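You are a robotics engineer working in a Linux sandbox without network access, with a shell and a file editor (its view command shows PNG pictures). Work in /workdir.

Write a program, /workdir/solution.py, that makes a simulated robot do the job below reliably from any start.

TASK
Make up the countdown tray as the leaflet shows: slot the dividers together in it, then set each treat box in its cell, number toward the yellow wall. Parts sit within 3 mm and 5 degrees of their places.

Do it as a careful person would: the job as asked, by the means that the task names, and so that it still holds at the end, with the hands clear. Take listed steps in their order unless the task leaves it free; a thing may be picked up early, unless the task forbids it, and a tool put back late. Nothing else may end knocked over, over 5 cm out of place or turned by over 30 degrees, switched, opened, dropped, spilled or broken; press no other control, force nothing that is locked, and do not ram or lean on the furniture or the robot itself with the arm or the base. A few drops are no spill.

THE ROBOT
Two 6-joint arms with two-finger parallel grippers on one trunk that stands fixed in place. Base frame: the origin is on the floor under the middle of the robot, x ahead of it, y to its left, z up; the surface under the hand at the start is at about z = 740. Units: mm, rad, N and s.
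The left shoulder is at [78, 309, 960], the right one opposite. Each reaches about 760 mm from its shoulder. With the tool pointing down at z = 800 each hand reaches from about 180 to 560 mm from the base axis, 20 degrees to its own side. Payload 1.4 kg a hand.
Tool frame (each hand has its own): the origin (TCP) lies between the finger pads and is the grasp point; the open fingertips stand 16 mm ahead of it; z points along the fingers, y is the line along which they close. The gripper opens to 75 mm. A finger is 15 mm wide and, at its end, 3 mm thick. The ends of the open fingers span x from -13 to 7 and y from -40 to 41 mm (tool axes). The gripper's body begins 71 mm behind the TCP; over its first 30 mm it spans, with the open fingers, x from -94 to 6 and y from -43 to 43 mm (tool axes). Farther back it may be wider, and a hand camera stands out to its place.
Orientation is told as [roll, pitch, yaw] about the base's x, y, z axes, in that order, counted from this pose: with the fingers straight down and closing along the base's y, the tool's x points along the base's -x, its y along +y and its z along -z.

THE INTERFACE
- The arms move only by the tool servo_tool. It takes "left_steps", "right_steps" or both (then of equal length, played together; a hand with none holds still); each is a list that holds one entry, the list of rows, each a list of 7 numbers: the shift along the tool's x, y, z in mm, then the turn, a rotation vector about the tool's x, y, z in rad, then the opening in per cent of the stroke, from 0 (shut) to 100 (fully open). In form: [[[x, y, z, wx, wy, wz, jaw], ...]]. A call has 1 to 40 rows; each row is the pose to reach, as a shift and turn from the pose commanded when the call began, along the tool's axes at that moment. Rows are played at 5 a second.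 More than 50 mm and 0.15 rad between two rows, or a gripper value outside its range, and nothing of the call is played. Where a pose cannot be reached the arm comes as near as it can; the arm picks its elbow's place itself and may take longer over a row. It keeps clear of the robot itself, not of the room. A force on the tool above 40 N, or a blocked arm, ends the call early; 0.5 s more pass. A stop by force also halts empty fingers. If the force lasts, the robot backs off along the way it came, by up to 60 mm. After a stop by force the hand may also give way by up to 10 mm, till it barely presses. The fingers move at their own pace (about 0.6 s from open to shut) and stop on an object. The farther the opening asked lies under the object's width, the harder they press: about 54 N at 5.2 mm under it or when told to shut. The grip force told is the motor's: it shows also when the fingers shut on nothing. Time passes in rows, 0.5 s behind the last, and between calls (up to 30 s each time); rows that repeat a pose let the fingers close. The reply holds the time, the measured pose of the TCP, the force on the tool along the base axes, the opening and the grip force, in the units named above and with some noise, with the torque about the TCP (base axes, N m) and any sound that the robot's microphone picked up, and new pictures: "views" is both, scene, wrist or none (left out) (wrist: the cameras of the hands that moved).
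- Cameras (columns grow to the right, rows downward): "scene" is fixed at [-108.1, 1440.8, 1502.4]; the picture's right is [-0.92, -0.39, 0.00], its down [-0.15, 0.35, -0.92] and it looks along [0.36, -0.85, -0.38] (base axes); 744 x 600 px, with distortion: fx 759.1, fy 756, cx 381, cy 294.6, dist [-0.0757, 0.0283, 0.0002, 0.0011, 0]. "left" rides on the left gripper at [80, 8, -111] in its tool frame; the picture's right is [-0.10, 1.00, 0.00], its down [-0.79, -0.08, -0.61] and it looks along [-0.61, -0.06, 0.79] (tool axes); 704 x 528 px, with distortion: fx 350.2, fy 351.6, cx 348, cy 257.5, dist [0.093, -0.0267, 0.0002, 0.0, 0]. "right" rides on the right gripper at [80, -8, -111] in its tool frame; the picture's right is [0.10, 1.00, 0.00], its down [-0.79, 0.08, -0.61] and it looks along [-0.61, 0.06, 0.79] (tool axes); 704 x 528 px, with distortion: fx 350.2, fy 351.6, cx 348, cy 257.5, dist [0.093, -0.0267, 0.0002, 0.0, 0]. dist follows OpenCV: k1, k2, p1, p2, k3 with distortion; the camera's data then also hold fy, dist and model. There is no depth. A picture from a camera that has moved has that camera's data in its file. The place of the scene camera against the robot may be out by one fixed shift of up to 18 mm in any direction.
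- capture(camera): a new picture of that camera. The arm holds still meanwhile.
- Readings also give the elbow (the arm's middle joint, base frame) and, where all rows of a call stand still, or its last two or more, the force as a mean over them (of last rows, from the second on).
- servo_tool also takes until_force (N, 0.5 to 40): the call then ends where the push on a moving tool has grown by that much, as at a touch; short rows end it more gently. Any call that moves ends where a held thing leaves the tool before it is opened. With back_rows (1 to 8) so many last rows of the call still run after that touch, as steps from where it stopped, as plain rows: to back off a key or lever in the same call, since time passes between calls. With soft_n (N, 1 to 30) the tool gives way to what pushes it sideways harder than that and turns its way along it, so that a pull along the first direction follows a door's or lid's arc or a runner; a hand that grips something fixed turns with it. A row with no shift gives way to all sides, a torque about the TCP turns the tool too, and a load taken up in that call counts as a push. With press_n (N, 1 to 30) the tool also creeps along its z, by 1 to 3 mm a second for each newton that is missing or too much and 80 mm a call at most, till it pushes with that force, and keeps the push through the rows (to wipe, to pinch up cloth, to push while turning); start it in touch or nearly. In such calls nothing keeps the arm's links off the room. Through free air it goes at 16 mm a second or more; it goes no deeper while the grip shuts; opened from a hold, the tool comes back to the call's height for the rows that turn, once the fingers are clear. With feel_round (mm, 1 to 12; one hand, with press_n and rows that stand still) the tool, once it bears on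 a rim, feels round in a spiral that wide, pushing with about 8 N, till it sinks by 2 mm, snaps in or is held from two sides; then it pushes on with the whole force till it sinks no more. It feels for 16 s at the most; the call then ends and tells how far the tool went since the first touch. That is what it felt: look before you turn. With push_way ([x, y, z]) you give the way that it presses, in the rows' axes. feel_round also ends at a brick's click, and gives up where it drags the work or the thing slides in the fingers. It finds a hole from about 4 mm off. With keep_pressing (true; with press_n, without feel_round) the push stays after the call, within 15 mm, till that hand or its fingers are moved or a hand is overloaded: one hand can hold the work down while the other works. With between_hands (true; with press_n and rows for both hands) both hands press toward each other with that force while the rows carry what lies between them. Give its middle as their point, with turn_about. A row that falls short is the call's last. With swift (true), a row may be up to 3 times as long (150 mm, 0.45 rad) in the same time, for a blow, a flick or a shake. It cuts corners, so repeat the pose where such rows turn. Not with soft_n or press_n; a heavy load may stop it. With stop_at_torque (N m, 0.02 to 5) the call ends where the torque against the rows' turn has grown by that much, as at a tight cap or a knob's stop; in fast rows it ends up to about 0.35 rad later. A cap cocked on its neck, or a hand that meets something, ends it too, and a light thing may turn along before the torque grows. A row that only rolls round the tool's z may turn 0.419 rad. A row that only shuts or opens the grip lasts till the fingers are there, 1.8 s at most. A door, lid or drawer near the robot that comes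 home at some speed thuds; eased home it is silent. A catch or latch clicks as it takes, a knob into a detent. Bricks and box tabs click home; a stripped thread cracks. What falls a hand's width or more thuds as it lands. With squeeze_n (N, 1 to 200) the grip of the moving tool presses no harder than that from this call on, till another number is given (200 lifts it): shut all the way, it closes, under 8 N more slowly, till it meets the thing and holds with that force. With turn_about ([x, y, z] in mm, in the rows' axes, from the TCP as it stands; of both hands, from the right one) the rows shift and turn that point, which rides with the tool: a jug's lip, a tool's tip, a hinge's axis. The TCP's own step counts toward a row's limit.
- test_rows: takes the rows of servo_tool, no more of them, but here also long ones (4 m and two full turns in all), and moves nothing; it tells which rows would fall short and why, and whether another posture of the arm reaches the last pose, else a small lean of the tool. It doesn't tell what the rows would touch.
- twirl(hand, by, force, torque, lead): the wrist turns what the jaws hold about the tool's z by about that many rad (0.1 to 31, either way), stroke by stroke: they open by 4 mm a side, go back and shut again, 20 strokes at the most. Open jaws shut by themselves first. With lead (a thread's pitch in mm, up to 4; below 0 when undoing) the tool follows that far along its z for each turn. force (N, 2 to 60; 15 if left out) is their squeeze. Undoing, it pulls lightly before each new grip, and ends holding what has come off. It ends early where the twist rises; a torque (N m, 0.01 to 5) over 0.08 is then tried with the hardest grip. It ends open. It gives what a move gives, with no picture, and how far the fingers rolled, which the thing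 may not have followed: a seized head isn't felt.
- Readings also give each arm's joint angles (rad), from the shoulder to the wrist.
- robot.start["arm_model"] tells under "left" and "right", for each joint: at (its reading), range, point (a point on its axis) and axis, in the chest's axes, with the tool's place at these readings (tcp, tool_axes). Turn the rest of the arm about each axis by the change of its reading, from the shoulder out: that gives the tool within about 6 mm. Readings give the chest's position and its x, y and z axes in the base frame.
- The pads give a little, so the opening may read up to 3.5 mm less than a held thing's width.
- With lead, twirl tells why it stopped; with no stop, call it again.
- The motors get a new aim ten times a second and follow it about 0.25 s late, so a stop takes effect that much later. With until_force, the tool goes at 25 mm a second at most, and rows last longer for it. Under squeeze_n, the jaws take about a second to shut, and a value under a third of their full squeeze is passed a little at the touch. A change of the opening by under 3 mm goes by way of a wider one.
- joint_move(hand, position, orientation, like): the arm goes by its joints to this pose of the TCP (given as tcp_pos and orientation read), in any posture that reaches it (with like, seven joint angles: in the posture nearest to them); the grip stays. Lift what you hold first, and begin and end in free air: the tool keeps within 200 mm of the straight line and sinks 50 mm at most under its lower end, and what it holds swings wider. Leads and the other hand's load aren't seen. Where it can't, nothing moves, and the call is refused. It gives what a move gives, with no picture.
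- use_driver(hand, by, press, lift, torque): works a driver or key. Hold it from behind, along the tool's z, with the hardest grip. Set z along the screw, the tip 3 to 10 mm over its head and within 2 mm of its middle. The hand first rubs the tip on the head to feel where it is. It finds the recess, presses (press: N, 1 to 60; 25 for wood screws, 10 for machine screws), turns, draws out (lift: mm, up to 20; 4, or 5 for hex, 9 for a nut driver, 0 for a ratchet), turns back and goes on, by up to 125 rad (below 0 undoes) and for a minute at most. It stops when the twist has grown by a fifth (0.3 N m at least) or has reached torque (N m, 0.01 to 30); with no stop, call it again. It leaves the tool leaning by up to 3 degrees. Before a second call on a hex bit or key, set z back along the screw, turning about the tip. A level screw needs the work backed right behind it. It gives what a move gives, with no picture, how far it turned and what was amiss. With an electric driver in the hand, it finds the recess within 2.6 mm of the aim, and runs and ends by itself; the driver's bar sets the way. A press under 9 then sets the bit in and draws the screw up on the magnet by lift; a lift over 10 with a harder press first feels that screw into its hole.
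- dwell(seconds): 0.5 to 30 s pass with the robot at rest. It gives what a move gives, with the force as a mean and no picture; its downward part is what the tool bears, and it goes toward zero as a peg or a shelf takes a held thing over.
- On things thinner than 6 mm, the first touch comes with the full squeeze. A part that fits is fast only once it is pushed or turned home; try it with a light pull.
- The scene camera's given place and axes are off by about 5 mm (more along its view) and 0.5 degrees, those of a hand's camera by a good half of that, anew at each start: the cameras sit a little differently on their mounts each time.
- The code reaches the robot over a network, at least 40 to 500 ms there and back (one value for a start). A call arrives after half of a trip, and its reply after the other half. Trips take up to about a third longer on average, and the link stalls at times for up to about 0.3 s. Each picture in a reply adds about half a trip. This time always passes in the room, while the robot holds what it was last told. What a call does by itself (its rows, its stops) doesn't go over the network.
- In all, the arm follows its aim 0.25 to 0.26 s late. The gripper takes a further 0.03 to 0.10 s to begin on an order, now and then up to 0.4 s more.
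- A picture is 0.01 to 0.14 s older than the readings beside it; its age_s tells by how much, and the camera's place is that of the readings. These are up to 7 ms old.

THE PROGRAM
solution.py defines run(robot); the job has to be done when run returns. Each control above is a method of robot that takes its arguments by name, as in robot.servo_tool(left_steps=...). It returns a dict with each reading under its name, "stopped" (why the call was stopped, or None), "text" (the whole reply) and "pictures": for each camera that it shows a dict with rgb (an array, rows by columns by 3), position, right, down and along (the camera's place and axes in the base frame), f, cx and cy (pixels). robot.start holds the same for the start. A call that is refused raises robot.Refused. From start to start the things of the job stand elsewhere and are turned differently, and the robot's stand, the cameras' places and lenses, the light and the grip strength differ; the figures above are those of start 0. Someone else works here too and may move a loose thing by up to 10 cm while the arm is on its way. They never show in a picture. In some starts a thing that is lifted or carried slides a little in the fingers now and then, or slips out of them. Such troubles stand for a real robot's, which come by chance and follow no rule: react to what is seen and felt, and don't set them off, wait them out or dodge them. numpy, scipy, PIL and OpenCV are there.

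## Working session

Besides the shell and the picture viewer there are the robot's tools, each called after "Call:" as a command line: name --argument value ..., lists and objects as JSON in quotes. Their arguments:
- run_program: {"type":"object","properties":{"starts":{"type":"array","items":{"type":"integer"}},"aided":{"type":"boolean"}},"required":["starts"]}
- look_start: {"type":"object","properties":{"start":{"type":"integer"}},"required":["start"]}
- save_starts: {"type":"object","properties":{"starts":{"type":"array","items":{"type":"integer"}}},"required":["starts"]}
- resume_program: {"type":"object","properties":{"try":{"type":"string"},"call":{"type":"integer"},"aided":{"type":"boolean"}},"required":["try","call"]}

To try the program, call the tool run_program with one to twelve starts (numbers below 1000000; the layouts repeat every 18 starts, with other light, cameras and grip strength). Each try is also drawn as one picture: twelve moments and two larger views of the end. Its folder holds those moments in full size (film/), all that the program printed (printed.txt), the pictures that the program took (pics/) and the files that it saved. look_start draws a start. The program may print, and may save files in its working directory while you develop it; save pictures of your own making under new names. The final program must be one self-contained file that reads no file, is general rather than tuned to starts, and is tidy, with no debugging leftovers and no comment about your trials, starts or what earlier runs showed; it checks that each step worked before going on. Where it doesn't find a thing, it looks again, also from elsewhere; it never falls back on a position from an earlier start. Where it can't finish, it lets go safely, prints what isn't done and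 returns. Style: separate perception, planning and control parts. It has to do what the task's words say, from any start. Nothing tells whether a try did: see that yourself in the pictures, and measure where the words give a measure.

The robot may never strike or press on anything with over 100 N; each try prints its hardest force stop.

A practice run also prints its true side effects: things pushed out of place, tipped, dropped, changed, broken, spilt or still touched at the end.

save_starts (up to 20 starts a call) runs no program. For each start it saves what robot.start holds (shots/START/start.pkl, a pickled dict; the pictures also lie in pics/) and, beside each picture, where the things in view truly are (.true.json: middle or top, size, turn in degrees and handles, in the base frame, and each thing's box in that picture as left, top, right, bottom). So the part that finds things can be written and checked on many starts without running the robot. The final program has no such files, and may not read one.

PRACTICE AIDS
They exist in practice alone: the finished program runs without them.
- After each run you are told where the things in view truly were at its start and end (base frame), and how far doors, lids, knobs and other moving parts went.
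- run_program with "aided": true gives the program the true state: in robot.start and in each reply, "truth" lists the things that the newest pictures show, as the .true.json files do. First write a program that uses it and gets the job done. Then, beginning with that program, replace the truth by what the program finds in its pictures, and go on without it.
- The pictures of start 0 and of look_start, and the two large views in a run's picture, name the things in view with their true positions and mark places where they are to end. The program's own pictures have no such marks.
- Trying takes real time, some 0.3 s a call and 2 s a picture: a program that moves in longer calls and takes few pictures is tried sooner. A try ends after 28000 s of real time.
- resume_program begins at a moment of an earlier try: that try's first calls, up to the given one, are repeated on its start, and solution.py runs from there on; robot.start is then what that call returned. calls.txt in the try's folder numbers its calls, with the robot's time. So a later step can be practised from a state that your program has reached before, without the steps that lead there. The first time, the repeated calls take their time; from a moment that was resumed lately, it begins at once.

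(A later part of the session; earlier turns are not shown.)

```bash
cd /workdir; wc -l src/*; cat dev/build.sh; ls runs | tail -15; grep -n "def set_down" -A45 src/p7_work.py | head -120
```

```text
   136 src/p1_geometry.py
    44 src/p2_job.py
   131 src/p3_arm.py
   328 src/p4_see.py
   470 src/p4_things.py
   337 src/p5_plan.py
   192 src/p6_control.py
   225 src/p7_work.py
   343 src/p8_task.py
  2206 total
#!/bin/bash
# usage: build.sh [extra dev files...]
cd /workdir; cat src/p*.py "$@" > solution.py; python -c "import ast;ast.parse(open('solution.py').read())"
014_start111
015_start112
015_start113
016_start114
016_start115
016_start116
016_start117
016_start118
016_start119
017_start120
017_start121
017_start122
017_start123
017_start124
017_start125
187:    def set_down(self, pose):
188-        """Set the load on the table or in the rack."""
189-        part, arm = self.load, self.arm
190-        if not self.reaches(pose):
191-            part.held = part.gripped
192-        self.travel(shift(z=16) @ pose @ inverse(part.held), exact=part.shape is DIVIDER)
193-        for sideways in SIDE_TRIALS:
194-            self.look()
195-            arm.glide(*(shift(0, sideways, height) @ pose @ inverse(part.held) for height in (14, -2.5)), speed=20)
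196-            dbg("   set down", self.foot(pose))  # DEV
197-            if part.shape is BOX or self.foot(pose)[2] < 3 or sideways == SIDE_TRIALS[-1]:
198-                break
199-            self.lift(pose[2, 3] + 16)
200-        part.pose = pose
201-        self.let_go(part.grip.opening if part.shape is BOX else part.grip.release)
202-
203-    def free_hand(self):
204-        """After a setback: put back what the hand still holds, or note where it was lost, and draw back."""
205-        part, arm = self.load, self.arm
206-        if arm is None:
207-            return
208-        if part is not None:
209-            arm.grip(0)
210-        if part is not None and self.holds(part):
211-            if self.scene.in_tray(arm.pose @ part.held, 60):
212-                self.lift(TRAY[1][2] + 8)
213-            for pose in self.scene.spare_places(part):
214-                with contextlib.suppress(Setback):
215-                    self.set_down(pose)
216-                if self.load is None or not self.holds(part):
217-                    break
218-            else:
219-                raise Setback(f"there is no place to put down the {part.name}")
220-        if arm.opening == 0:
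221-            if part is not None:
222-                part.lose((arm.pose @ part.held)[:3, 3] * (1, 1, 0))
223-            self.let_go(min(arm.gap + ON_KNOB.release, OPEN))
224-
225-
```

```bash
cd /workdir; cat src/p1_geometry.py src/p2_job.py src/p3_arm.py
```

```text
"""Make up the countdown tray: slot the four dividers in, then set the nine treat boxes in their cells.

The arms' readings are too coarse for the fits, so every hand picture is matched against the known
shapes (mat, tray, fingers, parts). That tells where the hand truly is and how it holds a part.
All places are in the board frame: origin on the mat under the tray's middle, x away from the
yellow wall, y toward the divider rack, z up. Units: mm, rad, N.

Parts of this file: geometry, the job, arm model, perception, planning, control, the task.
"""
import collections
import contextlib
import itertools
import math

import cv2
import numpy as np

# ======================================================================================
# Geometry
# ======================================================================================

EYE = np.eye(3)
DOWN = np.diag([-1.0, 1.0, -1.0])
DEG = math.pi / 180


def rotation(vector):
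    return cv2.Rodrigues(np.asarray(vector, float))[0]


def rotation_vector(matrix):
    skew_part = np.array([matrix[2, 1] - matrix[1, 2], matrix[0, 2] - matrix[2, 0], matrix[1, 0] - matrix[0, 1]]) / 2
    sine, cosine = np.linalg.norm(skew_part), (np.trace(matrix) - 1) / 2
    if sine < 1e-6:
        return skew_part if cosine > 0 else cv2.Rodrigues(np.ascontiguousarray(matrix))[0].ravel()
    return skew_part * math.atan2(sine, cosine) / sine


def frame(axes=EYE, origin=(0, 0, 0)):
    pose = np.eye(4)
    pose[:3, :3], pose[:3, 3] = axes, origin
    return pose


def squared_up(axes):
    """The rotation that is nearest to these rounded axes."""
    left, _, right = np.linalg.svd(axes)
    return left @ right


def shift(x=0.0, y=0.0, z=0.0):
    return frame(EYE, (x, y, z))


def turn(x=0.0, y=0.0, z=0.0):
    return frame(rotation((x, y, z)))


def inverse(pose):
    return frame(pose[:3, :3].T, -pose[:3, :3].T @ pose[:3, 3])


def apply(pose, points):
    return np.asarray(points, float) @ pose[:3, :3].T + pose[:3, 3]


def step_pose(step):
    """Pose of a six-number step: shift, then rotation vector."""
    return frame(rotation(step[3:]), step[:3])


def pose_step(pose):
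    return np.r_[pose[:3, 3], rotation_vector(pose[:3, :3])]


def adjoint(pose):
    """Carries a small step from the axes of `pose` into the axes that `pose` is given in."""
    axes, (x, y, z) = pose[:3, :3], pose[:3, 3]
    cross = np.array([[0, -z, y], [z, 0, -x], [-y, x, 0]])
    return np.block([[axes, cross @ axes], [np.zeros((3, 3)), axes]])


def spread(millimetres, degrees):
    """Covariance of a pose from standard deviations, one for all axes or one for each."""
    return np.diag(np.r_[np.broadcast_to(millimetres, 3), np.broadcast_to(degrees, 3) * DEG] ** 2)


def heading(pose):
    return math.atan2(pose[1, 0], pose[0, 0])


def flat(pose):
    """The level pose on the mat that has this pose's place and heading."""
    return shift(*pose[:2, 3]) @ turn(z=heading(pose))


def lean(pose):
    return math.acos(min(1.0, max(-1.0, pose[2, 2])))


def wrap(angle):
    return (angle + math.pi) % (2 * math.pi) - math.pi


def unit(vectors):
    return vectors / np.maximum(np.linalg.norm(vectors, axis=-1, keepdims=True), 1e-9)


def hand_pose(position, yaw, pitch):
    """Tool pose with its camera looking along `yaw` and the fingers tipped that way by `pitch`."""
    return frame(rotation((0, 0, yaw)) @ rotation((0, -pitch, 0)) @ DOWN, position)


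def corners(low, high):
    return np.array(list(itertools.product(*zip(low, high))), float)


def points_along(start, end, spacing, margin=0.0):
    """Evenly spaced points on a line, and its direction at each."""
    start, end = np.asarray(start, float), np.asarray(end, float)
    length = np.linalg.norm(end - start)
    count = max(1, int((length - 2 * margin) / spacing))
    way = (end - start) / length
    distances = margin + (np.arange(count) + 0.5) * (length - 2 * margin) / count
    return start + distances[:, None] * way, np.tile(way, (count, 1))


def ray_hits_block(eye, points, low, high):
    """Which sight lines from `eye` to `points` pass through the block between `low` and `high`."""
    rays = points - eye
    rays = np.where(np.abs(rays) < 1e-9, 1e-9, rays)
    first, second = (np.asarray(low) - eye) / rays, (np.asarray(high) - eye) / rays
    enter, leave = np.minimum(first, second).max(1), np.maximum(first, second).min(1)
    return (enter < leave) & (leave > 0) & (enter < 1)


# ======================================================================================
# The job: shapes and colours of the things, and the leaflet's steps
# ======================================================================================

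MAT_HEIGHT = 746.0                                   # of the mat's top, in the robot's base frame
TABLE = -6.0
MAT = ((-115.0, -450.0, TABLE), (185.0, 350.0, 0.0))
TABLE_TOP = ((-375.0, -675.0, -100.0), (425.0, 575.0, TABLE))
LEAFLET = ((190.0, -330.0, TABLE), (425.0, 250.0, 270.0))          # the room that it takes up ...
SHEET_POSE, SHEET = shift(210, 0, TABLE) @ turn(y=35 * DEG), ((0, -330, 0), (60, 250, 330))      # ... and its slanted sheet
GRID_PITCH = 10.0
RACK = (125.0, 167.0, 209.0, 251.0)                  # y of the places in the mat's divider rack

# Each thing's own frame has its origin in the middle of its underside; a box's number lies toward -x.
TRAY = ((-84.5, -84.5, 0.0), (84.5, 84.5, 32.0))
LINER = ((-78.0, -78.0, 4.0), (78.0, 78.0, 31.0))                  # the room inside the tray
TRAY_FLOOR = 4.0
RIM = TRAY[1][2] - TRAY_FLOOR                        # height of the tray's rim over a seated part's underside
CELL_PITCH = 53.0
DIVIDER = ((-80.5, -1.5, 0.0), (80.5, 1.5, 28.0))
DIVIDER_BEVEL = 1.6                                  # of its lower corners
BOX = ((-23.5, -23.5, 0.0), (23.5, 23.5, 42.5))
KNOB_X, KNOB_RADIUS, KNOB_TOP = 11.5, 7.0, 57.5
KNOB = ((KNOB_X - KNOB_RADIUS, -KNOB_RADIUS, BOX[1][2]), (KNOB_X + KNOB_RADIUS, KNOB_RADIUS, KNOB_TOP))


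def cell(row, column):
    return shift(row * CELL_PITCH, column * CELL_PITCH, TRAY_FLOOR)


DIVIDER_STEPS = [("black", cell(0.5, 0) @ turn(z=90 * DEG)), ("black", cell(-0.5, 0) @ turn(z=90 * DEG)),
                 ("purple", cell(0, -0.5)), ("purple", cell(0, 0.5))]
BOX_STEPS = {"green": cell(1, -1), "white": cell(1, 0), "orange": cell(1, 1),
             "red": cell(0, -1), "yellow": cell(0, 0), "purple": cell(0, 1),
             "black": cell(-1, -1), "pink": cell(-1, 0), "teal": cell(-1, 1)}

# Shares of red and green in per cent, and the range of lightness, all counted from the grey of the mat.
COLOURS = [("black", 36.3, 31.5, 0.08, 0.45), ("purple", 35.4, 21.4, 0.2, 0.9), ("green", 35.8, 45.6, 0.25, 1.0),
           ("orange", 57.0, 30.0, 0.35, 1.1), ("orange", 52.5, 30.5, 0.7, 1.1), ("red", 61.0, 20.0, 0.25, 0.85),
           ("pink", 41.5, 28.6, 0.45, 1.1), ("pink", 39.6, 29.3, 1.0, 1.5), ("teal", 20.0, 39.7, 0.25, 0.95),
           ("white", 35.8, 33.1, 0.8, 1.5), ("white", 34.0, 33.2, 1.35, 2.0),
           ("yellow", 46.5, 38.2, 0.45, 1.3), ("yellow", 43.5, 38.2, 0.8, 1.5), ("yellow", 40.6, 38.2, 1.0, 1.7),
           ("wood", 41.8, 33.9, 0.5, 1.5), ("wood", 46.0, 33.0, 0.25, 0.8), ("grey", 33.3, 33.3, 0.4, 1.15)]

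# ======================================================================================
# Arm model: kinematics, and the readings' errors as learnt from the pictures
# ======================================================================================

SIDE = {"left": 1, "right": -1}
UPPER_ARM, FOREARM, FOREARM_BEND = 264.0, math.hypot(60, 245), math.atan2(60, 245)
SHOULDER_OFFSET, WRIST_LINK, HAND_LENGTH, HAND_OFFSET = 20.0, 74.0, 166.3, 44.0
JOINT_LOW = np.array([-2.583, -1.536, FOREARM_BEND, -1.536, 0.035, -2.059])
JOINT_HIGH = np.array([3.019, 2.059, 3.054, 1.536, 3.107, 2.059])
BACKLASH = 0.0025                                    # play of the first joint, to either side


def arm_root(hand):
    return shift(60.0, 300.0 * SIDE[hand], 960.0)


def forward(hand, joints):
    """Tool pose in the frame of the arm's root."""
    side = SIDE[hand]
    upper, fore, wrist = joints[1], joints[1] + joints[2] - FOREARM_BEND, joints[1] + joints[2] + joints[3]
    link, across = np.array([math.sin(wrist), 0, math.cos(wrist)]), np.array([math.cos(wrist), 0, -math.sin(wrist)])
    centre = WRIST_LINK * link + [SHOULDER_OFFSET + UPPER_ARM * math.sin(upper) + FOREARM * math.sin(fore), 0,
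                                  UPPER_ARM * math.cos(upper) + FOREARM * math.cos(fore)]
    z = math.sin(joints[4]) * link + [0, -side * math.cos(joints[4]), 0]
    axes = rotation(-side * joints[5] * z) @ np.array([across, np.cross(z, across), z]).T
    return turn(z=-side * joints[0]) @ frame(axes, centre + HAND_LENGTH * z + HAND_OFFSET * axes[:, 0])


def backward(hand, pose, least_bend=0.0):
    """Joint angles for a tool pose in the frame of the arm's root; one that is too far is drawn in at its height."""
    side = SIDE[hand]
    centre = pose[:3, 3] - HAND_LENGTH * pose[:3, 2] - HAND_OFFSET * pose[:3, 0]
    azimuth = math.atan2(centre[1], centre[0])
    x, _, z = (rotation((0, 0, -azimuth)) @ pose[:3, :3]).T
    wrist = math.atan2(z[0], z[2]) % (2 * math.pi)
    out = math.hypot(centre[0], centre[1]) - WRIST_LINK * math.sin(wrist) - SHOULDER_OFFSET
    up = centre[2] - WRIST_LINK * math.cos(wrist)
    out = min(out, math.sqrt(max(UPPER_ARM ** 2 + FOREARM ** 2 + 2 * UPPER_ARM * FOREARM * math.cos(least_bend) - up ** 2, 0)))
    cosine = min(1.0, max(-1.0, (out ** 2 + up ** 2 - UPPER_ARM ** 2 - FOREARM ** 2) / (2 * UPPER_ARM * FOREARM)))
    bend = math.acos(cosine)
    upper = math.atan2(out, up) - math.atan2(FOREARM * math.sin(bend), UPPER_ARM + FOREARM * cosine)
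    across = np.array([math.cos(wrist), 0, -math.sin(wrist)])
    roll = -side * math.atan2(np.cross(across, x) @ z, across @ x)
    elbow = bend + FOREARM_BEND
    return np.array([-side * azimuth, upper, elbow, wrist - upper - elbow, math.acos(min(1.0, max(-1.0, -side * z[1]))), roll])


def within_range(joints):
    return np.clip(joints, JOINT_LOW + [0.01, 0.01, 0.12, 0.01, 0.01, 0.01], JOINT_HIGH - 0.01)


def joint_margin(joints):
    """How far the nearest joint is from the end of its range; a straight elbow counts as one."""
    margins = np.minimum(joints - JOINT_LOW, JOINT_HIGH - joints)
    margins[2] -= 0.25
    return float(margins.min())


def gravity_levers(hand, joints):
    """Rough share of the arm's weight that each of the joints 2 to 5 bears."""
    hand_mass = apply(forward(hand, np.r_[0.0, joints[1:]]), (-HAND_OFFSET, 0, -110))
    elbow = SHOULDER_OFFSET + UPPER_ARM * math.sin(joints[1])
    wrist = elbow + FOREARM * math.sin(joints[1] + joints[2] - FOREARM_BEND)
    return np.array([(hand_mass[0] + 0.7 * elbow) / 700, (hand_mass[0] - elbow) / 250,
                     (hand_mass[0] - wrist) / 100, -SIDE[hand] * hand_mass[1] / 50])


class ArmModel:
    """Kalman filter that learns where a hand truly is in the board frame, given the joints' readings."""

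    ROOT, OFFSETS, SAG, MOUNT, PLAY, LOCAL = slice(0, 6), slice(6, 11), slice(11, 15), slice(15, 21), 21, slice(22, 28)
    LOCAL_SPREAD = spread(0.5, 0.1)

    def __init__(self, hand, mount):
        self.hand, self.mount = hand, mount
        self.root = shift(z=-MAT_HEIGHT) @ arm_root(hand)
        self.state = np.zeros(28)
        self.state[4], self.state[self.SAG] = -1.2 * DEG, np.array([0.65, 0.2, 0.45, 0.5]) * DEG
        deviations = np.r_[30, 30, 4, np.array([0.5, 0.6, 3]) * DEG, np.array([1, 1.5, 2, 2.5, 2.5]) * DEG,
                           np.full(4, 0.3 * DEG), np.full(3, 1.0), np.full(3, 0.3 * DEG), BACKLASH]
        self.covariance = np.diag(np.r_[deviations ** 2, np.diag(self.LOCAL_SPREAD)])

    def tool(self, joints, state=None):
        state = self.state if state is None else state
        true = joints + np.r_[state[self.PLAY], state[self.OFFSETS]] + np.r_[0, state[self.SAG] * gravity_levers(self.hand, joints), 0]
        return (self.root @ step_pose(state[self.ROOT]) @ forward(self.hand, true)
                @ step_pose(state[self.MOUNT]) @ step_pose(state[self.LOCAL]))

    def joints_for(self, pose, rounds=3):
        """Readings at which the tool truly has this pose; fewer rounds give a rougher answer."""
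        to_root = inverse(self.root @ step_pose(self.state[self.ROOT]))
        wanted = backward(self.hand, to_root @ pose, least_bend=0.2)
        joints = wanted - np.r_[0, self.state[self.OFFSETS]]
        for _ in range(rounds):
            joints = joints + wanted - backward(self.hand, to_root @ self.tool(joints))
        return joints

    def _sensitivity(self, joints, state):
        back = inverse(self.tool(joints, state))
        return np.stack([pose_step(back @ self.tool(joints, state + 1e-4 * way)) / 1e-4 for way in np.eye(len(state))], 1)

    def camera(self, joints):
        """Expected camera pose, and its covariance in the camera's axes."""
        change = adjoint(inverse(self.mount)) @ self._sensitivity(joints, self.state)
        return self.tool(joints) @ self.mount, change @ self.covariance @ change.T

    def moved(self, before, after, centred):
        """Let the short-lived errors fade over a move; `centred` if it ended with a dither."""
        keep = math.exp(-np.abs(after - before).max() / 0.25 - 0.05)
        scale = np.ones(len(self.state))
        scale[self.PLAY], scale[self.LOCAL] = 0.0, keep
        play = 0.0 if centred else np.clip(self.state[self.PLAY] - (after[0] - before[0]), -BACKLASH, BACKLASH)
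        self.state *= scale
        self.state[self.PLAY] = play
        self.covariance *= np.outer(scale, scale)
        self.covariance[self.PLAY, self.PLAY] = (0.7 * BACKLASH) ** 2
        self.covariance[self.LOCAL, self.LOCAL] += (1 - keep ** 2) * self.LOCAL_SPREAD

    def observe(self, joints, camera, covariance):
        """Take in a measured camera pose with its covariance in the camera's axes."""
        measured = camera @ inverse(self.mount)
        noise = adjoint(self.mount) @ covariance @ adjoint(self.mount).T + spread(0.1, 0.03)
        state = self.state
        for _ in range(2):
            change = self._sensitivity(joints, state)
            gain = self.covariance @ change.T @ np.linalg.inv(change @ self.covariance @ change.T + noise)
            surprise = pose_step(inverse(self.tool(joints, state)) @ measured) + change @ (state - self.state)
            state = self.state + gain @ surprise
        self.state, self.covariance = state, self.covariance - gain @ change @ self.covariance
```

```bash
cd /workdir; cat src/p6_control.py src/p7_work.py
```

```text
# ======================================================================================
# Control: moving one arm and looking through its camera
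# ======================================================================================

DITHER = (0.016, -0.014, 0.012, -0.010, 0.008, -0.006, 0.004, -0.002)      # a fading shake that undoes the joints' friction
DITHER_SHARES = np.array([0.8, 1.0, -1.0, 1.0, 0.6, 0.6])
GLIDE_DITHER = 0.012


class Setback(Exception):
    """A step did not work out; it may be tried again."""


class DeadEnd(Setback):
    """A step that is not worth trying again as things stand."""


def read_tool(reply, hand):
    """The tool's pose in the base frame, as the motors tell it."""
    roll, pitch, yaw = reply[hand + "_orientation"]
    return shift(*reply[hand + "_tcp_pos"]) @ turn(z=yaw) @ turn(y=pitch) @ turn(x=roll) @ frame(DOWN)


def read_camera(picture):
    return frame(squared_up(np.array([picture["right"], picture["down"], picture["along"]], float).T), picture["position"])


class Arm:
    """One arm: plays paths, keeps its model up to date and takes pictures."""

    def __init__(self, robot, hand):
        self.robot, self.hand, self.opening = robot, hand, OPEN
        self.cast = np.full(3, 1 / 3)                # the camera's colour cast
        self.droop = np.zeros(6)                     # how far the joints come to rest short of their command
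        self._read(robot.start)
        self.command = self.joints
        self.read_mount = inverse(read_tool(robot.start, hand)) @ read_camera(robot.start["pictures"][hand])
        axes = [[-0.097 * SIDE[hand], -0.787, -0.609], [0.995, -0.077 * SIDE[hand], -0.06 * SIDE[hand]], [0, -0.612, 0.791]]
        self.model = ArmModel(hand, frame(squared_up(axes), (80, 8 * SIDE[hand], -111.5)))
        self.mount_covariance = adjoint(self.model.mount) @ spread((3, 3, 4), 0.3) @ adjoint(self.model.mount).T

    def _read(self, reply):
        self.joints = backward(self.hand, inverse(arm_root(self.hand)) @ read_tool(reply, self.hand))
        self.gap = reply[self.hand + "_finger_gap"]

    def _arrive(self, reply, centred=False):
        before = self.joints
        self._read(reply)
        self.model.moved(before, self.joints, centred)

    @property
    def pose(self):
        """Where the tool truly is."""
        return self.model.tool(self.joints)

    def anchor(self):
        """Command the present pose outright, so that later rows count from a known pose."""
        self.command = within_range(self.joints)
        pose = arm_root(self.hand) @ forward(self.hand, self.command)
        axes = pose[:3, :3] @ DOWN
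        orientation = [math.atan2(axes[2, 1], axes[2, 2]), -math.asin(axes[2, 0]), math.atan2(axes[1, 0], axes[0, 0])]
        try:
            self._arrive(self.robot.joint_move(hand=self.hand, position=pose[:3, 3].tolist(), orientation=orientation,
                                               like=np.insert(self.command, 2, 0.0).tolist()))
        except self.robot.Refused as refusal:
            print("The", self.hand, "arm refused to hold its pose:", refusal)

    def play(self, path, centred=False, **options):
        """Play a path of joint commands, one to a row."""
        path = [within_range(joints) for joints in path]
        while path:
            part, path = path[:40], path[40:]
            back = inverse(forward(self.hand, self.command))
            rows = [[*pose_step(back @ forward(self.hand, joints)).tolist(), 100 * self.opening / OPEN] for joints in part]
            try:
                reply = self.robot.servo_tool(**{self.hand + "_steps": [rows]}, **options)
            except self.robot.Refused as refusal:
                raise Setback(f"a move was refused: {refusal}") from None
            self._arrive(reply, centred)
            self.command = part[-1]
            if reply["stopped"] or "out of reach" in reply["text"] or np.abs(self.joints - self.command).max() > 0.15:
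                self.anchor()
                raise Setback(f"the {self.hand} arm stopped short: {reply['stopped'] or 'pose not reached'}")

    def rows_through(self, waypoints, speed):
        """Joint commands that lead through these joint readings at no more than this speed."""
        path = [self.command]
        for joints in waypoints:
            start, way = path[-1], within_range(joints + self.droop) - path[-1]
            fine = [forward(self.hand, start + way * share) for share in np.linspace(0, 1, 5)]
            steps = np.array([pose_step(inverse(a) @ b) for a, b in zip(fine, fine[1:])])
            count = math.ceil(4 * max(np.linalg.norm(steps[:, :3], axis=1).max() / (speed / 5),
                                      np.linalg.norm(steps[:, 3:], axis=1).max() / 0.135, 0.01))
            path += [start + way * (row + 1) / count for row in range(count)]
        return path[1:]

    def follow(self, waypoints, speed=220.0, exact=False):
        """Move through joint readings. An exact move ends with a dither and learns the droop."""
        path = self.rows_through(waypoints, speed)
        self.play(path + [path[-1] + swing * DITHER_SHARES for swing in DITHER + (0,) if exact], exact)
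        if exact:
            self.droop = np.clip(self.droop + 0.2 * (within_range(waypoints[-1]) - self.joints), -0.025, 0.025)

    def go(self, *poses, speed=220.0, exact=False):
        self.follow([self.model.joints_for(pose) for pose in poses], speed, exact)

    def miss(self, pose, points):
        """How far these points of the tool frame lie from where the pose would put them; height counts less."""
        return float(np.linalg.norm((apply(self.pose, points) - apply(pose, points)) * (1, 1, 0.3), axis=1).max())

    def settle(self, pose, points, tolerance):
        """Bring these points of the tool frame close to where the pose puts them."""
        for _ in range(3):
            self.go(pose, speed=80, exact=True)
            dbg("      settle %.2f" % self.miss(pose, points), (self.pose - pose)[:3, 3], self.droop * 1000)  # DEV
            if self.miss(pose, points) < tolerance:
                break

    def glide(self, *poses, speed=12.0):
        """Move slowly through these poses, with a dither all the way: the tool keeps to its line and presses softly."""
        path = self.rows_through([self.model.joints_for(pose) for pose in poses], speed)
        swings = [GLIDE_DITHER * (-1) ** (len(path) - row) for row in range(len(path))] + [*DITHER[2:], 0]
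        self.play([path[min(row, len(path) - 1)] + swing * DITHER_SHARES for row, swing in enumerate(swings)], True)

    def approach(self, pose, speed, tolerance=1.2):
        """Glide to a pose, and make up for what the tool falls short of it."""
        aim = pose
        for _ in range(3):
            self.glide(aim, speed=speed)
            error = (self.pose - pose)[:3, 3]
            dbg("      approach", error)  # DEV
            if np.linalg.norm(error) < tolerance:
                break
            aim = shift(*np.clip(-0.6 * error, -3, 3)) @ aim

    def grip(self, opening, **options):
        """Open or shut the fingers, and wait till they are at rest."""
        self.opening = opening
        for _ in range(4):
            before = self.gap
            self.play([self.command], **options)
            if abs(self.gap - before) < 0.5 or options.get("squeeze_n", 200) == 200:
                break

    def capture(self):
        """Take a picture and bring the readings up to its moment; take another if the arm was not at rest yet."""
        for _ in range(3):
            picture = self.robot.capture(camera=self.hand)["pictures"][self.hand]
            before = self.pose
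            self.joints = backward(self.hand, inverse(arm_root(self.hand)) @ read_camera(picture) @ inverse(self.read_mount))
            if np.linalg.norm((self.pose - before)[:3, 3]) < 3:
                break
        return View(picture, self.cast)

    def learn_mount(self, view):
        """Find the camera's place on the hand from the open fingers in a picture."""
        fit = fit_fingers(view, self.hand, self.gap, self.model.mount, self.mount_covariance + spread(0.3, 0.02))
        if fit.inliers >= 35:
            self.model.mount, self.mount_covariance = inverse(fit.pose), fit.covariance
        dbg("mount", fit.inliers)  # DEV

    def learn_board(self, view):
        """Look for the board in a picture and place the arm by it. False if it does not show."""
        camera = self.pose @ self.model.mount
        fit = find_board(view, camera)
        if fit is not None:
            self.model.root = inverse(flat(camera @ fit.pose)) @ self.model.root
            self._observe(fit)
        return fit is not None

    def _observe(self, fit):
        covariance = np.linalg.inv(fit.information + np.linalg.inv(spread(100, 30)))
        self.model.observe(self.joints, inverse(fit.pose), adjoint(fit.pose) @ covariance @ adjoint(fit.pose).T)

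    def locate(self, view, tray):
        """Find the camera's pose and the colours for a picture taken at the present joints."""
        view.hidden = hand_mask(view, self.hand, self.gap, self.model.mount, 3)
        camera, covariance = self.model.camera(self.joints)
        fit = fit_board(view, camera, covariance, tray)
        if not board_fit_is_good(fit):
            fit = fit_board(view, camera, 16 * covariance, tray)
        view.on_board = board_fit_is_good(fit)
        if view.on_board:
            self._observe(fit)
        view.camera = self.pose @ self.model.mount
        grey = mat_grey(fit) if view.on_board else None
        self.cast = self.cast if grey is None else 0.6 * self.cast + 0.4 * grey / grey.sum()
        view.palette = Palette(0.97 * view.level * self.cast if grey is None else grey)
        view.fit = fit  # DEV
        return view


# ---- Both arms at the table ---------------------------------------------------------------------------

def far_lookout(azimuth):
    return np.array([azimuth, 0.3, 1.25, 1.33, math.pi / 2, 0])


def near_lookout(azimuth):
    return np.array([azimuth, -0.15, 1.75, 1.48, math.pi / 2, 0])


PARK = near_lookout(-0.7)
TRAY_LOOKOUTS = [far_lookout(0.35), far_lookout(0.55), near_lookout(0.5), far_lookout(0.1)]
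SEARCH_LOOKOUTS = [far_lookout(0.7), far_lookout(0.15), far_lookout(-0.25), far_lookout(-0.75),
                   near_lookout(-1.0), near_lookout(-0.3), near_lookout(0.3), near_lookout(0.85)]
SIDE_TRIALS = (0.0, 0.0, 0.7, -0.7, 1.3, -1.3)


class Worker:
    """Looks, gets about, takes and lets go, with one arm at a time while the other is parked."""

    def __init__(self, robot):
        self.robot, self.scene = robot, Scene()
        self.arms = {hand: Arm(robot, hand) for hand in ("right", "left")}
        self.models = {hand: arm.model for hand, arm in self.arms.items()}
        self.arm = None                              # the arm at work
        self.load = None                             # the part in its fingers

    def look(self):
        """Take a picture, and follow the tray in it."""
        view = self.arm.locate(self.arm.capture(), self.scene.tray)
        fit = follow_tray(view, self.scene.tray, self.scene.seated_dividers())
        if view.on_board and fit.inliers >= 60:
            if np.linalg.norm((view.camera @ fit.pose - self.scene.tray)[:2, 3]) > 3: say("TRAY JUMP", (view.camera @ fit.pose)[:2, 3], fit.inliers)  # DEV
            self.scene.tray = flat(view.camera @ fit.pose)
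        view.tray_edges = fit.inliers
        dbg("   look", view.on_board, view.fit.inliers, "tray", fit.inliers, len(fit.errors), self.scene.tray[:2, 3], "%.2f" % (heading(self.scene.tray) / DEG))  # DEV
        return view

    def get_bearings(self, arm):
        """Learn an arm's camera and its place against the board."""
        arm.anchor()
        for lookout in TRAY_LOOKOUTS:
            arm.follow([lookout])
            view = arm.capture()
            arm.cast = view.cast = guess_cast(view, arm.pose @ arm.model.mount)
            if lookout is TRAY_LOOKOUTS[0]:
                arm.learn_mount(View(self.robot.start["pictures"][arm.hand], arm.cast))
            arm.learn_mount(view)
            if arm.learn_board(view):
                self.scene.base = arm.model.root @ step_pose(arm.model.state[ArmModel.ROOT]) @ inverse(arm_root(arm.hand))
                return arm.locate(view, self.scene.tray)
        raise Setback(f"the {arm.hand} camera does not find the mat and the tray")

    def survey(self):
        """Look over the whole table with both hands and note where the parts are."""
        views = []
        for arm in self.arms.values():
            views.append(self.get_bearings(arm))
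            self.arm = arm
            for lookout in (far_lookout(-0.4), near_lookout(0.1), PARK):
                arm.follow([clear_of_walls(arm.model, lookout)])
                views.append(self.look())
            self.arm = None
        self.note_rack(views)
        for part in self.scene.boxes:
            fit = max(filter(None, (find_box(view, part.colour) for view in views)), key=box_fit_quality, default=None)
            part.pose = None if fit is None else fit.place
            dbg(part.name, fit and (part.pose[:3, 3], round(heading(part.pose) / DEG - 90), round(lean(part.pose) / DEG), "%.2f" % fit.knob_lead))  # DEV

    def note_rack(self, views):
        """Give each divider that is not placed yet the first free place of the rack that shows its colour."""
        loose = [part for part in self.scene.dividers if not part.seated]
        for part, y in itertools.product(loose, RACK):
            free = all(other.pose is None or abs(y - other.pose[1, 3]) > 10 for other in loose)
            if part.pose is None and free and any(divider_shows(view, shift(y=y), part.colour) for view in views):
                part.pose = shift(y=y)

    def close_views(self, point, distance, axis=(0, 0, 0)):
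        """Pictures of a point from up to three sides."""
        for hand, pose in plan_lookouts(self.scene, self.models, point, distance, axis)[:3]:
            self.use(hand)
            self.travel(pose)
            yield self.look()

    def search_views(self, around):
        """Pictures in which to seek a thing: of the place where it was, of the whole table, and of the strip behind the tray."""
        behind_tray = apply(self.scene.tray, (140, 0, 20))
        yield from self.close_views(behind_tray if around is None else around, 260)
        for hand in sorted(self.arms, key=lambda hand: self.arms[hand] is not self.arm):
            for lookout in SEARCH_LOOKOUTS:
                self.use(hand)
                self.travel_to_posture(lookout)
                yield self.look()
        if around is not None:
            yield from self.close_views(behind_tray, 260)

    def white_boxes(self, tray):
        """Poses of the white boxes that are in the fingers or in the tray, if that has this pose."""
        return [self.arm.pose @ box.held if box is self.load else tray @ box.place
                for box in self.scene.boxes if box.colour == "white" and (box.seated or box is self.load)]

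    def seek_tray(self):
        """Look for the tray from above; tells whether it was found."""
        say("SEEK TRAY")  # DEV
        for lookout in TRAY_LOOKOUTS:
            self.travel_to_posture(lookout)
            view = self.look()
            fit = find_tray(view, self.scene.tray, self.scene.seated_dividers(), self.white_boxes)
            if view.on_board and fit.inliers >= 120:
                self.scene.tray = flat(view.camera @ fit.pose)
                return True
        return False

    def use(self, hand):
        """Set this arm to work, and park the other."""
        if self.arm is not self.arms[hand]:
            self.park()
        self.arm = self.arms[hand]
        return self.arm

    def park(self):
        if self.arm is not None:
            self.travel_to_posture(PARK)
            self.arm = None

    def travel(self, goal, exact=False):
        """Go to a tool pose on a way that is clear for the hand and its load."""
        arm, load = self.arm, self.load
        balls = hand_balls(arm.hand, max(arm.gap, arm.opening))
        if load is not None:
            balls = np.vstack([balls, part_balls(load)])
        route = plan_route(arm.model, arm.pose, goal, balls, self.scene.blocks(load))
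        if route is None:
            raise Setback("there is no clear way")
        arm.follow(route, exact=exact)

    def travel_to_posture(self, joints):
        self.travel(self.arm.model.tool(clear_of_walls(self.arm.model, joints)))

    def reaches(self, pose):
        """Whether the arm can bring its load, as it lies in the fingers, into this pose."""
        return joint_margin(self.arm.model.joints_for(pose @ inverse(self.load.held))) > 0

    def hover(self, place):
        """Hold the load at a place over the tray, and see anew where the tray is and how the load is held."""
        part, just_found = self.load, False
        for _ in range(3):
            goal = self.scene.tray @ place @ inverse(part.held)
            if np.linalg.norm((goal - self.arm.pose)[:3, 3]) > 15:
                self.travel(goal, exact=True)
            view = self.look()
            fit = fit_held(view, self.arm.model.mount, part.gripped, part)
            part.held = fit.held
            dbg("   held", fit.inliers, len(fit.errors), pose_step(inverse(PADS) @ fit.held @ inverse(part.gripped) @ PADS) * [1, 1, 1, 57, 57, 57])  # DEV
            if np.abs(pose_step(inverse(PADS) @ fit.held @ inverse(part.gripped) @ PADS) * [1, 1, 1, 30, 30, 30]).max() > 3: say("SHIFTED", pose_step(inverse(PADS) @ fit.held @ inverse(part.gripped) @ PADS) * [1, 1, 1, 57, 57, 57])  # DEV
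            if just_found or view.tray_edges >= 15 and not tray_is_gone(view, self.scene.tray, self.white_boxes):
                return
            just_found = self.seek_tray()
        raise Setback("the tray does not show")

    def holds(self, part):
        return self.arm.opening == 0 and part.grip.gaps[0] < self.arm.gap < part.grip.gaps[1]

    def close_on(self, part, grip, held):
        """Shut the fingers on a part that has the pose `held` in the tool frame."""
        part.grip = grip
        self.arm.grip(0, squeeze_n=grip.squeeze)
        dbg("   gap", self.arm.gap)  # DEV
        if not self.holds(part):
            raise Setback("the fingers did not close on it")
        self.load, part.held, part.gripped = part, held, held

    def foot(self, pose):
        """The middle of the load's underside, in the frame of this pose."""
        return (inverse(pose) @ self.arm.pose @ self.load.held)[:3, 3]

    def lift(self, height):
        """Raise the load gently until its lowest corner is this high over the mat."""
        lowest = apply(self.arm.pose, part_balls(self.load)[:, :3])[:, 2].min()
        self.arm.glide(shift(z=max(0, height - lowest)) @ self.arm.pose, speed=28)

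    def let_go(self, opening):
        self.load = None
        self.arm.grip(opening)
        self.arm.go(shift(z=30) @ self.arm.pose if opening < 15 else backed_off(self.arm.pose), speed=80)

    def set_down(self, pose):
        """Set the load on the table or in the rack."""
        part, arm = self.load, self.arm
        if not self.reaches(pose):
            part.held = part.gripped
        self.travel(shift(z=16) @ pose @ inverse(part.held), exact=part.shape is DIVIDER)
        for sideways in SIDE_TRIALS:
            self.look()
            arm.glide(*(shift(0, sideways, height) @ pose @ inverse(part.held) for height in (14, -2.5)), speed=20)
            dbg("   set down", self.foot(pose))  # DEV
            if part.shape is BOX or self.foot(pose)[2] < 3 or sideways == SIDE_TRIALS[-1]:
                break
            self.lift(pose[2, 3] + 16)
        part.pose = pose
        self.let_go(part.grip.opening if part.shape is BOX else part.grip.release)

    def free_hand(self):
        """After a setback: put back what the hand still holds, or note where it was lost, and draw back."""
        part, arm = self.load, self.arm
        if arm is None:
            return
        if part is not None:
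            arm.grip(0)
        if part is not None and self.holds(part):
            if self.scene.in_tray(arm.pose @ part.held, 60):
                self.lift(TRAY[1][2] + 8)
            for pose in self.scene.spare_places(part):
                with contextlib.suppress(Setback):
                    self.set_down(pose)
                if self.load is None or not self.holds(part):
                    break
            else:
                raise Setback(f"there is no place to put down the {part.name}")
        if arm.opening == 0:
            if part is not None:
                part.lose((arm.pose @ part.held)[:3, 3] * (1, 1, 0))
            self.let_go(min(arm.gap + ON_KNOB.release, OPEN))
```

```bash
cd /workdir; cat src/p8_task.py
```

```text
# ======================================================================================
# The task
# ======================================================================================

DIVIDER_FEET = np.array([(DIVIDER[0][0], 0, 0), (DIVIDER[1][0], 0, 0)])
CELL_TRIALS = ((0, 0), (0, 0), (0, 0), (-2, 0), (2, 0), (0, 2), (0, -2))
MISSES_BEFORE_DOUBT = 2                              # then the tray is sought anew from above
DETOUR_COST = 2.0
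ATTEMPTS, ATTEMPTS_ALIKE = 7, 4                      # for one part: in all, and with the same setback


# ---- Dividers ---------------------------------------------------------------------------------

def search_divider(worker, part):
    for view in worker.search_views(part.lost_at):
        worker.note_rack([view])
        if part.pose is not None:
            return
    raise DeadEnd("it is not to be seen")


def take_divider(worker, part, grasp):
    """Lift a divider out of the rack, or out of grooves in which it does not sit right."""
    def sighted(covariance):
        view = worker.look()
        fit = fit_divider(view, inverse(view.camera) @ part.pose, covariance, part.colour)
        dbg("   rack", fit.inliers, len(fit.errors), (view.camera @ fit.pose)[:3, 3])  # DEV
        return view, fit

    arm = worker.arm
    arm.opening = ON_DIVIDER.opening
    worker.travel(shift(z=35) @ part.pose @ grasp, exact=True)
    view, fit = sighted(spread((2, 1, 0.3), (1, 0.2, 0.5)))
    if fit.inliers < 25:
        part.lose(part.pose[:3, 3])
        raise Setback("it is not where it was seen")
    part.pose = shift(z=part.pose[2, 3]) @ flat(view.camera @ fit.pose)
    arm.approach(part.pose @ grasp, 25, 2.0)
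    worker.close_on(part, ON_DIVIDER, inverse(grasp))
    part.held = part.gripped = arm.model.mount @ sighted(spread((1, 0.7, 0.2), (1, 0.2, 0.7)))[1].pose
    dbg("   gripped", pose_step(grasp @ part.held) * [1, 1, 1, 57, 57, 57])  # DEV
    worker.lift(TRAY[1][2] + 8 if worker.scene.in_tray(part.pose) else 18)


def to_and_fro(width):
    return (width, -width, 0) if width else (0,)


def slot_divider(worker, part, place):
    """Dip the near end into its groove, lower the far end, and push it home. An end that misses feels sideways."""
    def tool_at(*where):
        return worker.scene.tray @ place @ tilted_divider(*where) @ inverse(part.held)

    def feet():
        dbg("      feet", apply(inverse(worker.scene.tray @ place) @ arm.pose @ part.held, DIVIDER_FEET).ravel())  # DEV
        return apply(inverse(worker.scene.tray @ place) @ arm.pose @ part.held, DIVIDER_FEET)

    def near_end_enters():
        arm.glide(tool_at(0.5, 0, RIM - 8, DIVIDER_TILT))
        near = feet()[0]
        for width in (0, 2, 2.5, 4):
            dbg("     near", width)  # DEV
            inward = -1.3 if near[2] < RIM - 4 else 0.5
            middle = -np.clip(near[1], -1.5, 1.5) if width > 2 else 0       # makes up for where it has been deflected to
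            arm.glide(*(tool_at(inward, middle + aside, RIM - 8, 0.9 * DIVIDER_TILT) for aside in to_and_fro(width)), speed=5)
            near = feet()[0]
            if near[2] < RIM - 4 and near[0] < DIVIDER[0][0] + 0.6:
                return True
        return False

    def far_end_enters():
        for swing in (0, 1.2 * DEG, 2.2 * DEG):
            dbg("     far", swing / DEG)  # DEV
            arm.glide(*(tool_at(-1.3, 0, RIM - 12, 1.4 * DEG, angle) for angle in to_and_fro(swing)), speed=3 if swing else 10)
            if feet()[1, 2] < RIM - 4:
                return True
        return False

    arm = worker.arm
    for misses in range(5):
        if misses == MISSES_BEFORE_DOUBT:
            worker.seek_tray()
        worker.hover(place @ tilted_divider(0.5, 0, RIM + 10, DIVIDER_TILT))
        if not worker.reaches(worker.scene.tray @ place):
            raise Setback("it has turned too far in the fingers")
        arm.settle(tool_at(0.5, 0, RIM + 4, DIVIDER_TILT), apply(part.held, DIVIDER_FEET), 0.9)
        feet()  # DEV
        if near_end_enters() and far_end_enters():
            arm.glide(tool_at(0, 0, -2.5, 0))
            if feet()[:, 2].max() < 10:
                return
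        say("   missed")  # DEV
        worker.lift(TRAY[1][2] + 6)
    raise Setback("it does not enter its grooves")


def check_divider(worker, part, place):
    """See from the side whether a divider has gone all the way down."""
    seat = worker.scene.tray @ place
    for pose in plan_side_views(worker.scene, worker.arm.model, worker.arm.pose, seat):
        worker.travel(pose)
        view = worker.look()
        if view.on_board:
            break
    fit = fit_seated_divider(view, worker.scene.tray @ place, part.colour)
    say("   divider", fit.inliers, len(fit.errors), apply(inverse(worker.scene.tray @ place) @ fit.place, DIVIDER_FEET).ravel())  # DEV
    if fit.inliers < 25:
        part.lose(seat[:3, 3])
        raise Setback("it does not show in its grooves")
    part.pose, part.seated = fit.place, worker.scene.sits_right(part, fit.place)
    if not part.seated:
        raise Setback("it stands proud of its grooves")


def place_divider(worker, part):
    if part.pose is None:
        search_divider(worker, part)
    move = plan_divider(worker.scene, worker.models, part)
    if move is None:
        raise Setback("it is out of reach")
    dbg("  plan", move.hand, "%.1f" % move.cost, "pitch", round(math.asin(-move.grasp[2, 0]) / DEG))  # DEV
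    place = part.place @ turn(z=move.flip)
    worker.use(move.hand)
    take_divider(worker, part, move.grasp)
    slot_divider(worker, part, place)
    part.pose = worker.scene.tray @ place
    worker.let_go(ON_DIVIDER.release)
    check_divider(worker, part, place)


# ---- Treat boxes ---------------------------------------------------------------------------------

def credit(fit):
    """For choosing among fits of a box; one that was free to lie in any way has it easier."""
    return fit.support - 0.12 * fit.fallen


def spot_box(scene, view, part, hints=()):
    """The best fit of a box anywhere in a picture, or None: it may sit in a free cell, stand on the table, or have fallen."""
    in_cells = [fit_seated_box(view, scene.tray @ other.place, part.colour) for other in scene.boxes if not other.seated]
    fits = [fit for fit in in_cells if seated_fit_is_good(fit) and fit.knob > 0.1]
    fits += [fit for fit in [find_box(view, part.colour)] if fit and not scene.in_tray(fit.place, 18)]
    fits += filter(None, [find_fallen_box(view, part.colour, scene.tray, hints)])
    dbg("   spot", [(round(fit.support, 2), fit.fallen, fit.place[:3, 3].round()) for fit in fits])  # DEV
    return max(fits, key=credit, default=None)


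def study_box(worker, part, pose):
    """Look at the ends of a box that seems to have fallen to this pose, till it is plain how it lies; gives a fit or None."""
    say("STUDY", pose[:3, 3], pose[:3, 2])  # DEV
    sightings, agreed = [pose], []
    for view in worker.close_views((pose @ MIDDLE)[:3, 3], 220, pose[:3, 2]):
        fit = spot_box(worker.scene, view, part, sightings)
        if fit is None:
            continue
        if fit.fallen: say("   study", (fit.place @ MIDDLE)[:3, 3], fit.place[:3, 2], fit.sure, fit.inliers, fit.rival, np.array(fit.lid))  # DEV
        agrees = any(np.linalg.norm(((fit.place - other) @ MIDDLE)[:3, 3]) < 12 for other in sightings)
        if not fit.fallen or agrees and fit.sure:
            return fit
        sightings.append(fit.place)
        agreed += [fit] if agrees else []
    return max(agreed, key=lambda fit: fit.support, default=None)


def search_box(worker, part):
    say("SEARCH", part.name, part.lost_at)  # DEV
    for view in worker.search_views(part.lost_at):
        fit = spot_box(worker.scene, view, part)
        if fit is not None and fit.fallen:
            fit = study_box(worker, part, fit.place)
        if fit is not None:
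            part.pose, part.lost_at, part.seated = fit.place, None, worker.scene.sits_right(part, fit.place)
            say("   found", part.pose[:3, 3], part.pose[:3, 2], part.seated)  # DEV
            return
    raise DeadEnd("it is not to be seen")


def sight_box(scene, view, part):
    """Fit a box in a picture from close by; if it is not plainly as it was seen before, seek it in the whole picture."""
    if stands(part.pose):
        fit = refit_box(view, part.pose, part.colour)
        dbg("   box shown %.2f sup %.2f col %.2f knob %.2f lead %.2f" % (fit.shown, fit.support, fit.colour, fit.knob, fit.knob_lead), pose_step(inverse(part.pose) @ fit.place) * [1, 1, 1, 57, 57, 57])  # DEV
        good = box_fit_is_good(fit)
    else:
        fit = refit_fallen_box(view, part.pose, part.colour)
        dbg("   fallen shown %.2f sup %.2f col %.2f" % (fit.shown, fit.support, fit.colour), pose_step(inverse(part.pose) @ fit.place) * [1, 1, 1, 57, 57, 57])  # DEV
        good = fallen_fit_is_good(fit, scene.tray)
    if good and fit.support > 0.9:
        return fit
    other = spot_box(scene, view, part, [part.pose])
    if good and (other is None or credit(other) < credit(fit) + 0.15):
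        return fit
    return None if other is None or other.fallen else other


def reach_box(worker, part, detour_cost):
    """Bring the better hand close to a box, and see it from there; gives the move."""
    scene = worker.scene
    for _ in range(5):
        move = plan_box(scene, worker.models, part, detour_cost)
        if lean(part.pose) > 25 * DEG:
            move = cheapest([move, plan_righting(scene, worker.models, part)])
        if move is None:
            part.lost_at = part.pose[:3, 3]
            raise Setback("it is out of reach")
        (dbg if stands(part.pose) else say)("  plan", move.hand, move.grip.opening, "%.1f" % move.cost, "pitch", round(math.asin(-move.grasp[2, 0]) / DEG), move.goal is not None and move.goal[:3, 2:].T.ravel())  # DEV
        worker.use(move.hand).opening = move.grip.opening
        worker.travel(backed_off(part.pose @ move.grasp))
        fit = sight_box(scene, worker.look(), part)
        if fit is None:
            part.lose(part.pose[:3, 3])
            raise Setback("it is not where it was seen")
        change, part.pose = pose_step(inverse(part.pose) @ fit.place), fit.place
        if np.linalg.norm(change[:3]) < 10 and np.linalg.norm(change[3:]) < 9 * DEG:
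            return move
        say("MOVED", part.name, change * [1, 1, 1, 57, 57, 57])  # DEV
    raise Setback("it does not stay where it was seen")


def take_box(worker, part, move):
    arm = worker.arm
    arm.approach(part.pose @ move.grasp, 45)
    held = inverse(arm.pose) @ part.pose
    held[1, 3] -= (held @ move.grasp)[1, 3]          # the closing fingers centre the box
    worker.close_on(part, move.grip, held)
    if worker.scene.in_tray(part.pose, 40):
        worker.lift(TRAY_FLOOR + BOX[1][2] + 7)


def seat_box(worker, part):
    """Lower a box into its cell; if it lands on an edge, lift it and aim anew."""
    def tool_at(height, offset=(0, 0)):
        return worker.scene.tray @ part.place @ shift(*offset, height) @ inverse(part.held)

    def height():
        dbg("      box", pose_step(inverse(worker.scene.tray @ part.place) @ arm.pose @ part.held) * [1, 1, 1, 57, 57, 57])  # DEV
        return worker.foot(worker.scene.tray @ part.place)[2]

    arm = worker.arm
    for misses, offset in enumerate(CELL_TRIALS):
        if misses == MISSES_BEFORE_DOUBT:
            worker.seek_tray()
        worker.hover(part.place @ shift(z=BOX[1][2] + 9))
        if not worker.reaches(worker.scene.tray @ part.place):
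            raise Setback("it has turned too far in the fingers")
        arm.glide(tool_at(RIM + 8, offset), tool_at(RIM - 7, offset), speed=20)
        if height() < RIM - 3.5:
            arm.glide(tool_at(-1.5), speed=25)
            if height() < 8:
                arm.approach(tool_at(0.5), 12, 1.3)
                return
        say("   missed")  # DEV
        if misses >= MISSES_BEFORE_DOUBT and height() > RIM + 8:
            raise DeadEnd("something lies in its cell")
        worker.lift(TRAY_FLOOR + BOX[1][2] + 7)
    raise Setback("it does not enter its cell")


def check_box(worker, view, part):
    """Note whether a picture shows a box right in its cell; if not, it has to be sought."""
    seat = worker.scene.tray @ part.place
    fit = fit_seated_box(view, seat, part.colour)
    part.seated = seated_fit_is_good(fit) and worker.scene.sits_right(part, fit.place)
    (dbg if part.seated else say)("   seated", part.colour, "shown %.2f sup %.2f col %.2f knob %.2f" % (fit.shown, fit.support, fit.colour, fit.knob), pose_step(inverse(seat) @ fit.place) * [1, 1, 1, 57, 57, 57])  # DEV
    part.lose(seat[:3, 3])


def place_box(worker, part):
    """Take a box to its cell; if it has to be stood up or taken anew on the way, set it down on a free place."""
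    if part.pose is None or part.lost_at is not None:
        search_box(worker, part)
    if not part.seated and worker.scene.blocked(part):
        raise DeadEnd("another box lies in its way")
    detour_cost = DETOUR_COST
    for _ in range(0 if part.seated else 6):
        move = reach_box(worker, part, detour_cost)
        take_box(worker, part, move)
        if move.goal is None:
            seat_box(worker, part)
            part.pose = worker.scene.tray @ part.place
            worker.let_go(ON_KNOB.release)
            check_box(worker, worker.look(), part)
            return
        detour_cost *= 2 if stands(part.pose) else 1
        worker.set_down(move.goal)


# ---- The whole job ---------------------------------------------------------------------------------

def persist(worker, step, part):
    """Try a step for a part until it sits in its place; tells whether it does."""
    reasons = collections.Counter()
    for _ in range(ATTEMPTS):
        say(part.name)  # DEV
        try:
            worker.free_hand()
            step(worker, part)
        except Setback as setback:
            print(f"The {part.name}: {setback}.")
            say("SETBACK", setback)  # DEV
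            worker.scene.failures += [worker.arm.pose] if worker.arm else []
            reasons[str(setback)] += 1
            if isinstance(setback, DeadEnd) or reasons[str(setback)] == ATTEMPTS_ALIKE:
                break
        if part.seated:
            break
    return part.seated


def inspect(worker):
    """Look over the whole tray once more."""
    view = next(worker.search_views(apply(worker.scene.tray, (0, 0, BOX[1][2]))))
    for part in worker.scene.boxes:
        if part.seated:
            check_box(worker, view, part)


def make_up_tray(worker):
    scene = worker.scene
    worker.survey()
    for part in scene.boxes:
        if part.pose is None:
            with contextlib.suppress(Setback):
                search_box(worker, part)
    if all(persist(worker, place_divider, part) for part in scene.dividers):
        for last_round in (False, True):
            for part in scene.boxes:
                if not part.seated:
                    persist(worker, place_box, part)
            if not last_round:
                worker.free_hand()
                inspect(worker)


def run(robot):
    worker = Worker(robot)
    for step in (make_up_tray, Worker.free_hand, Worker.park):
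        try:
            step(worker)
        except Setback as setback:
            print(f"Stopped: {setback}.")
    left = [part.name for part in worker.scene.dividers + worker.scene.boxes if not part.seated]
    print("Not in place: " + ", ".join(left) + "." if left else "The tray is made up.")
```

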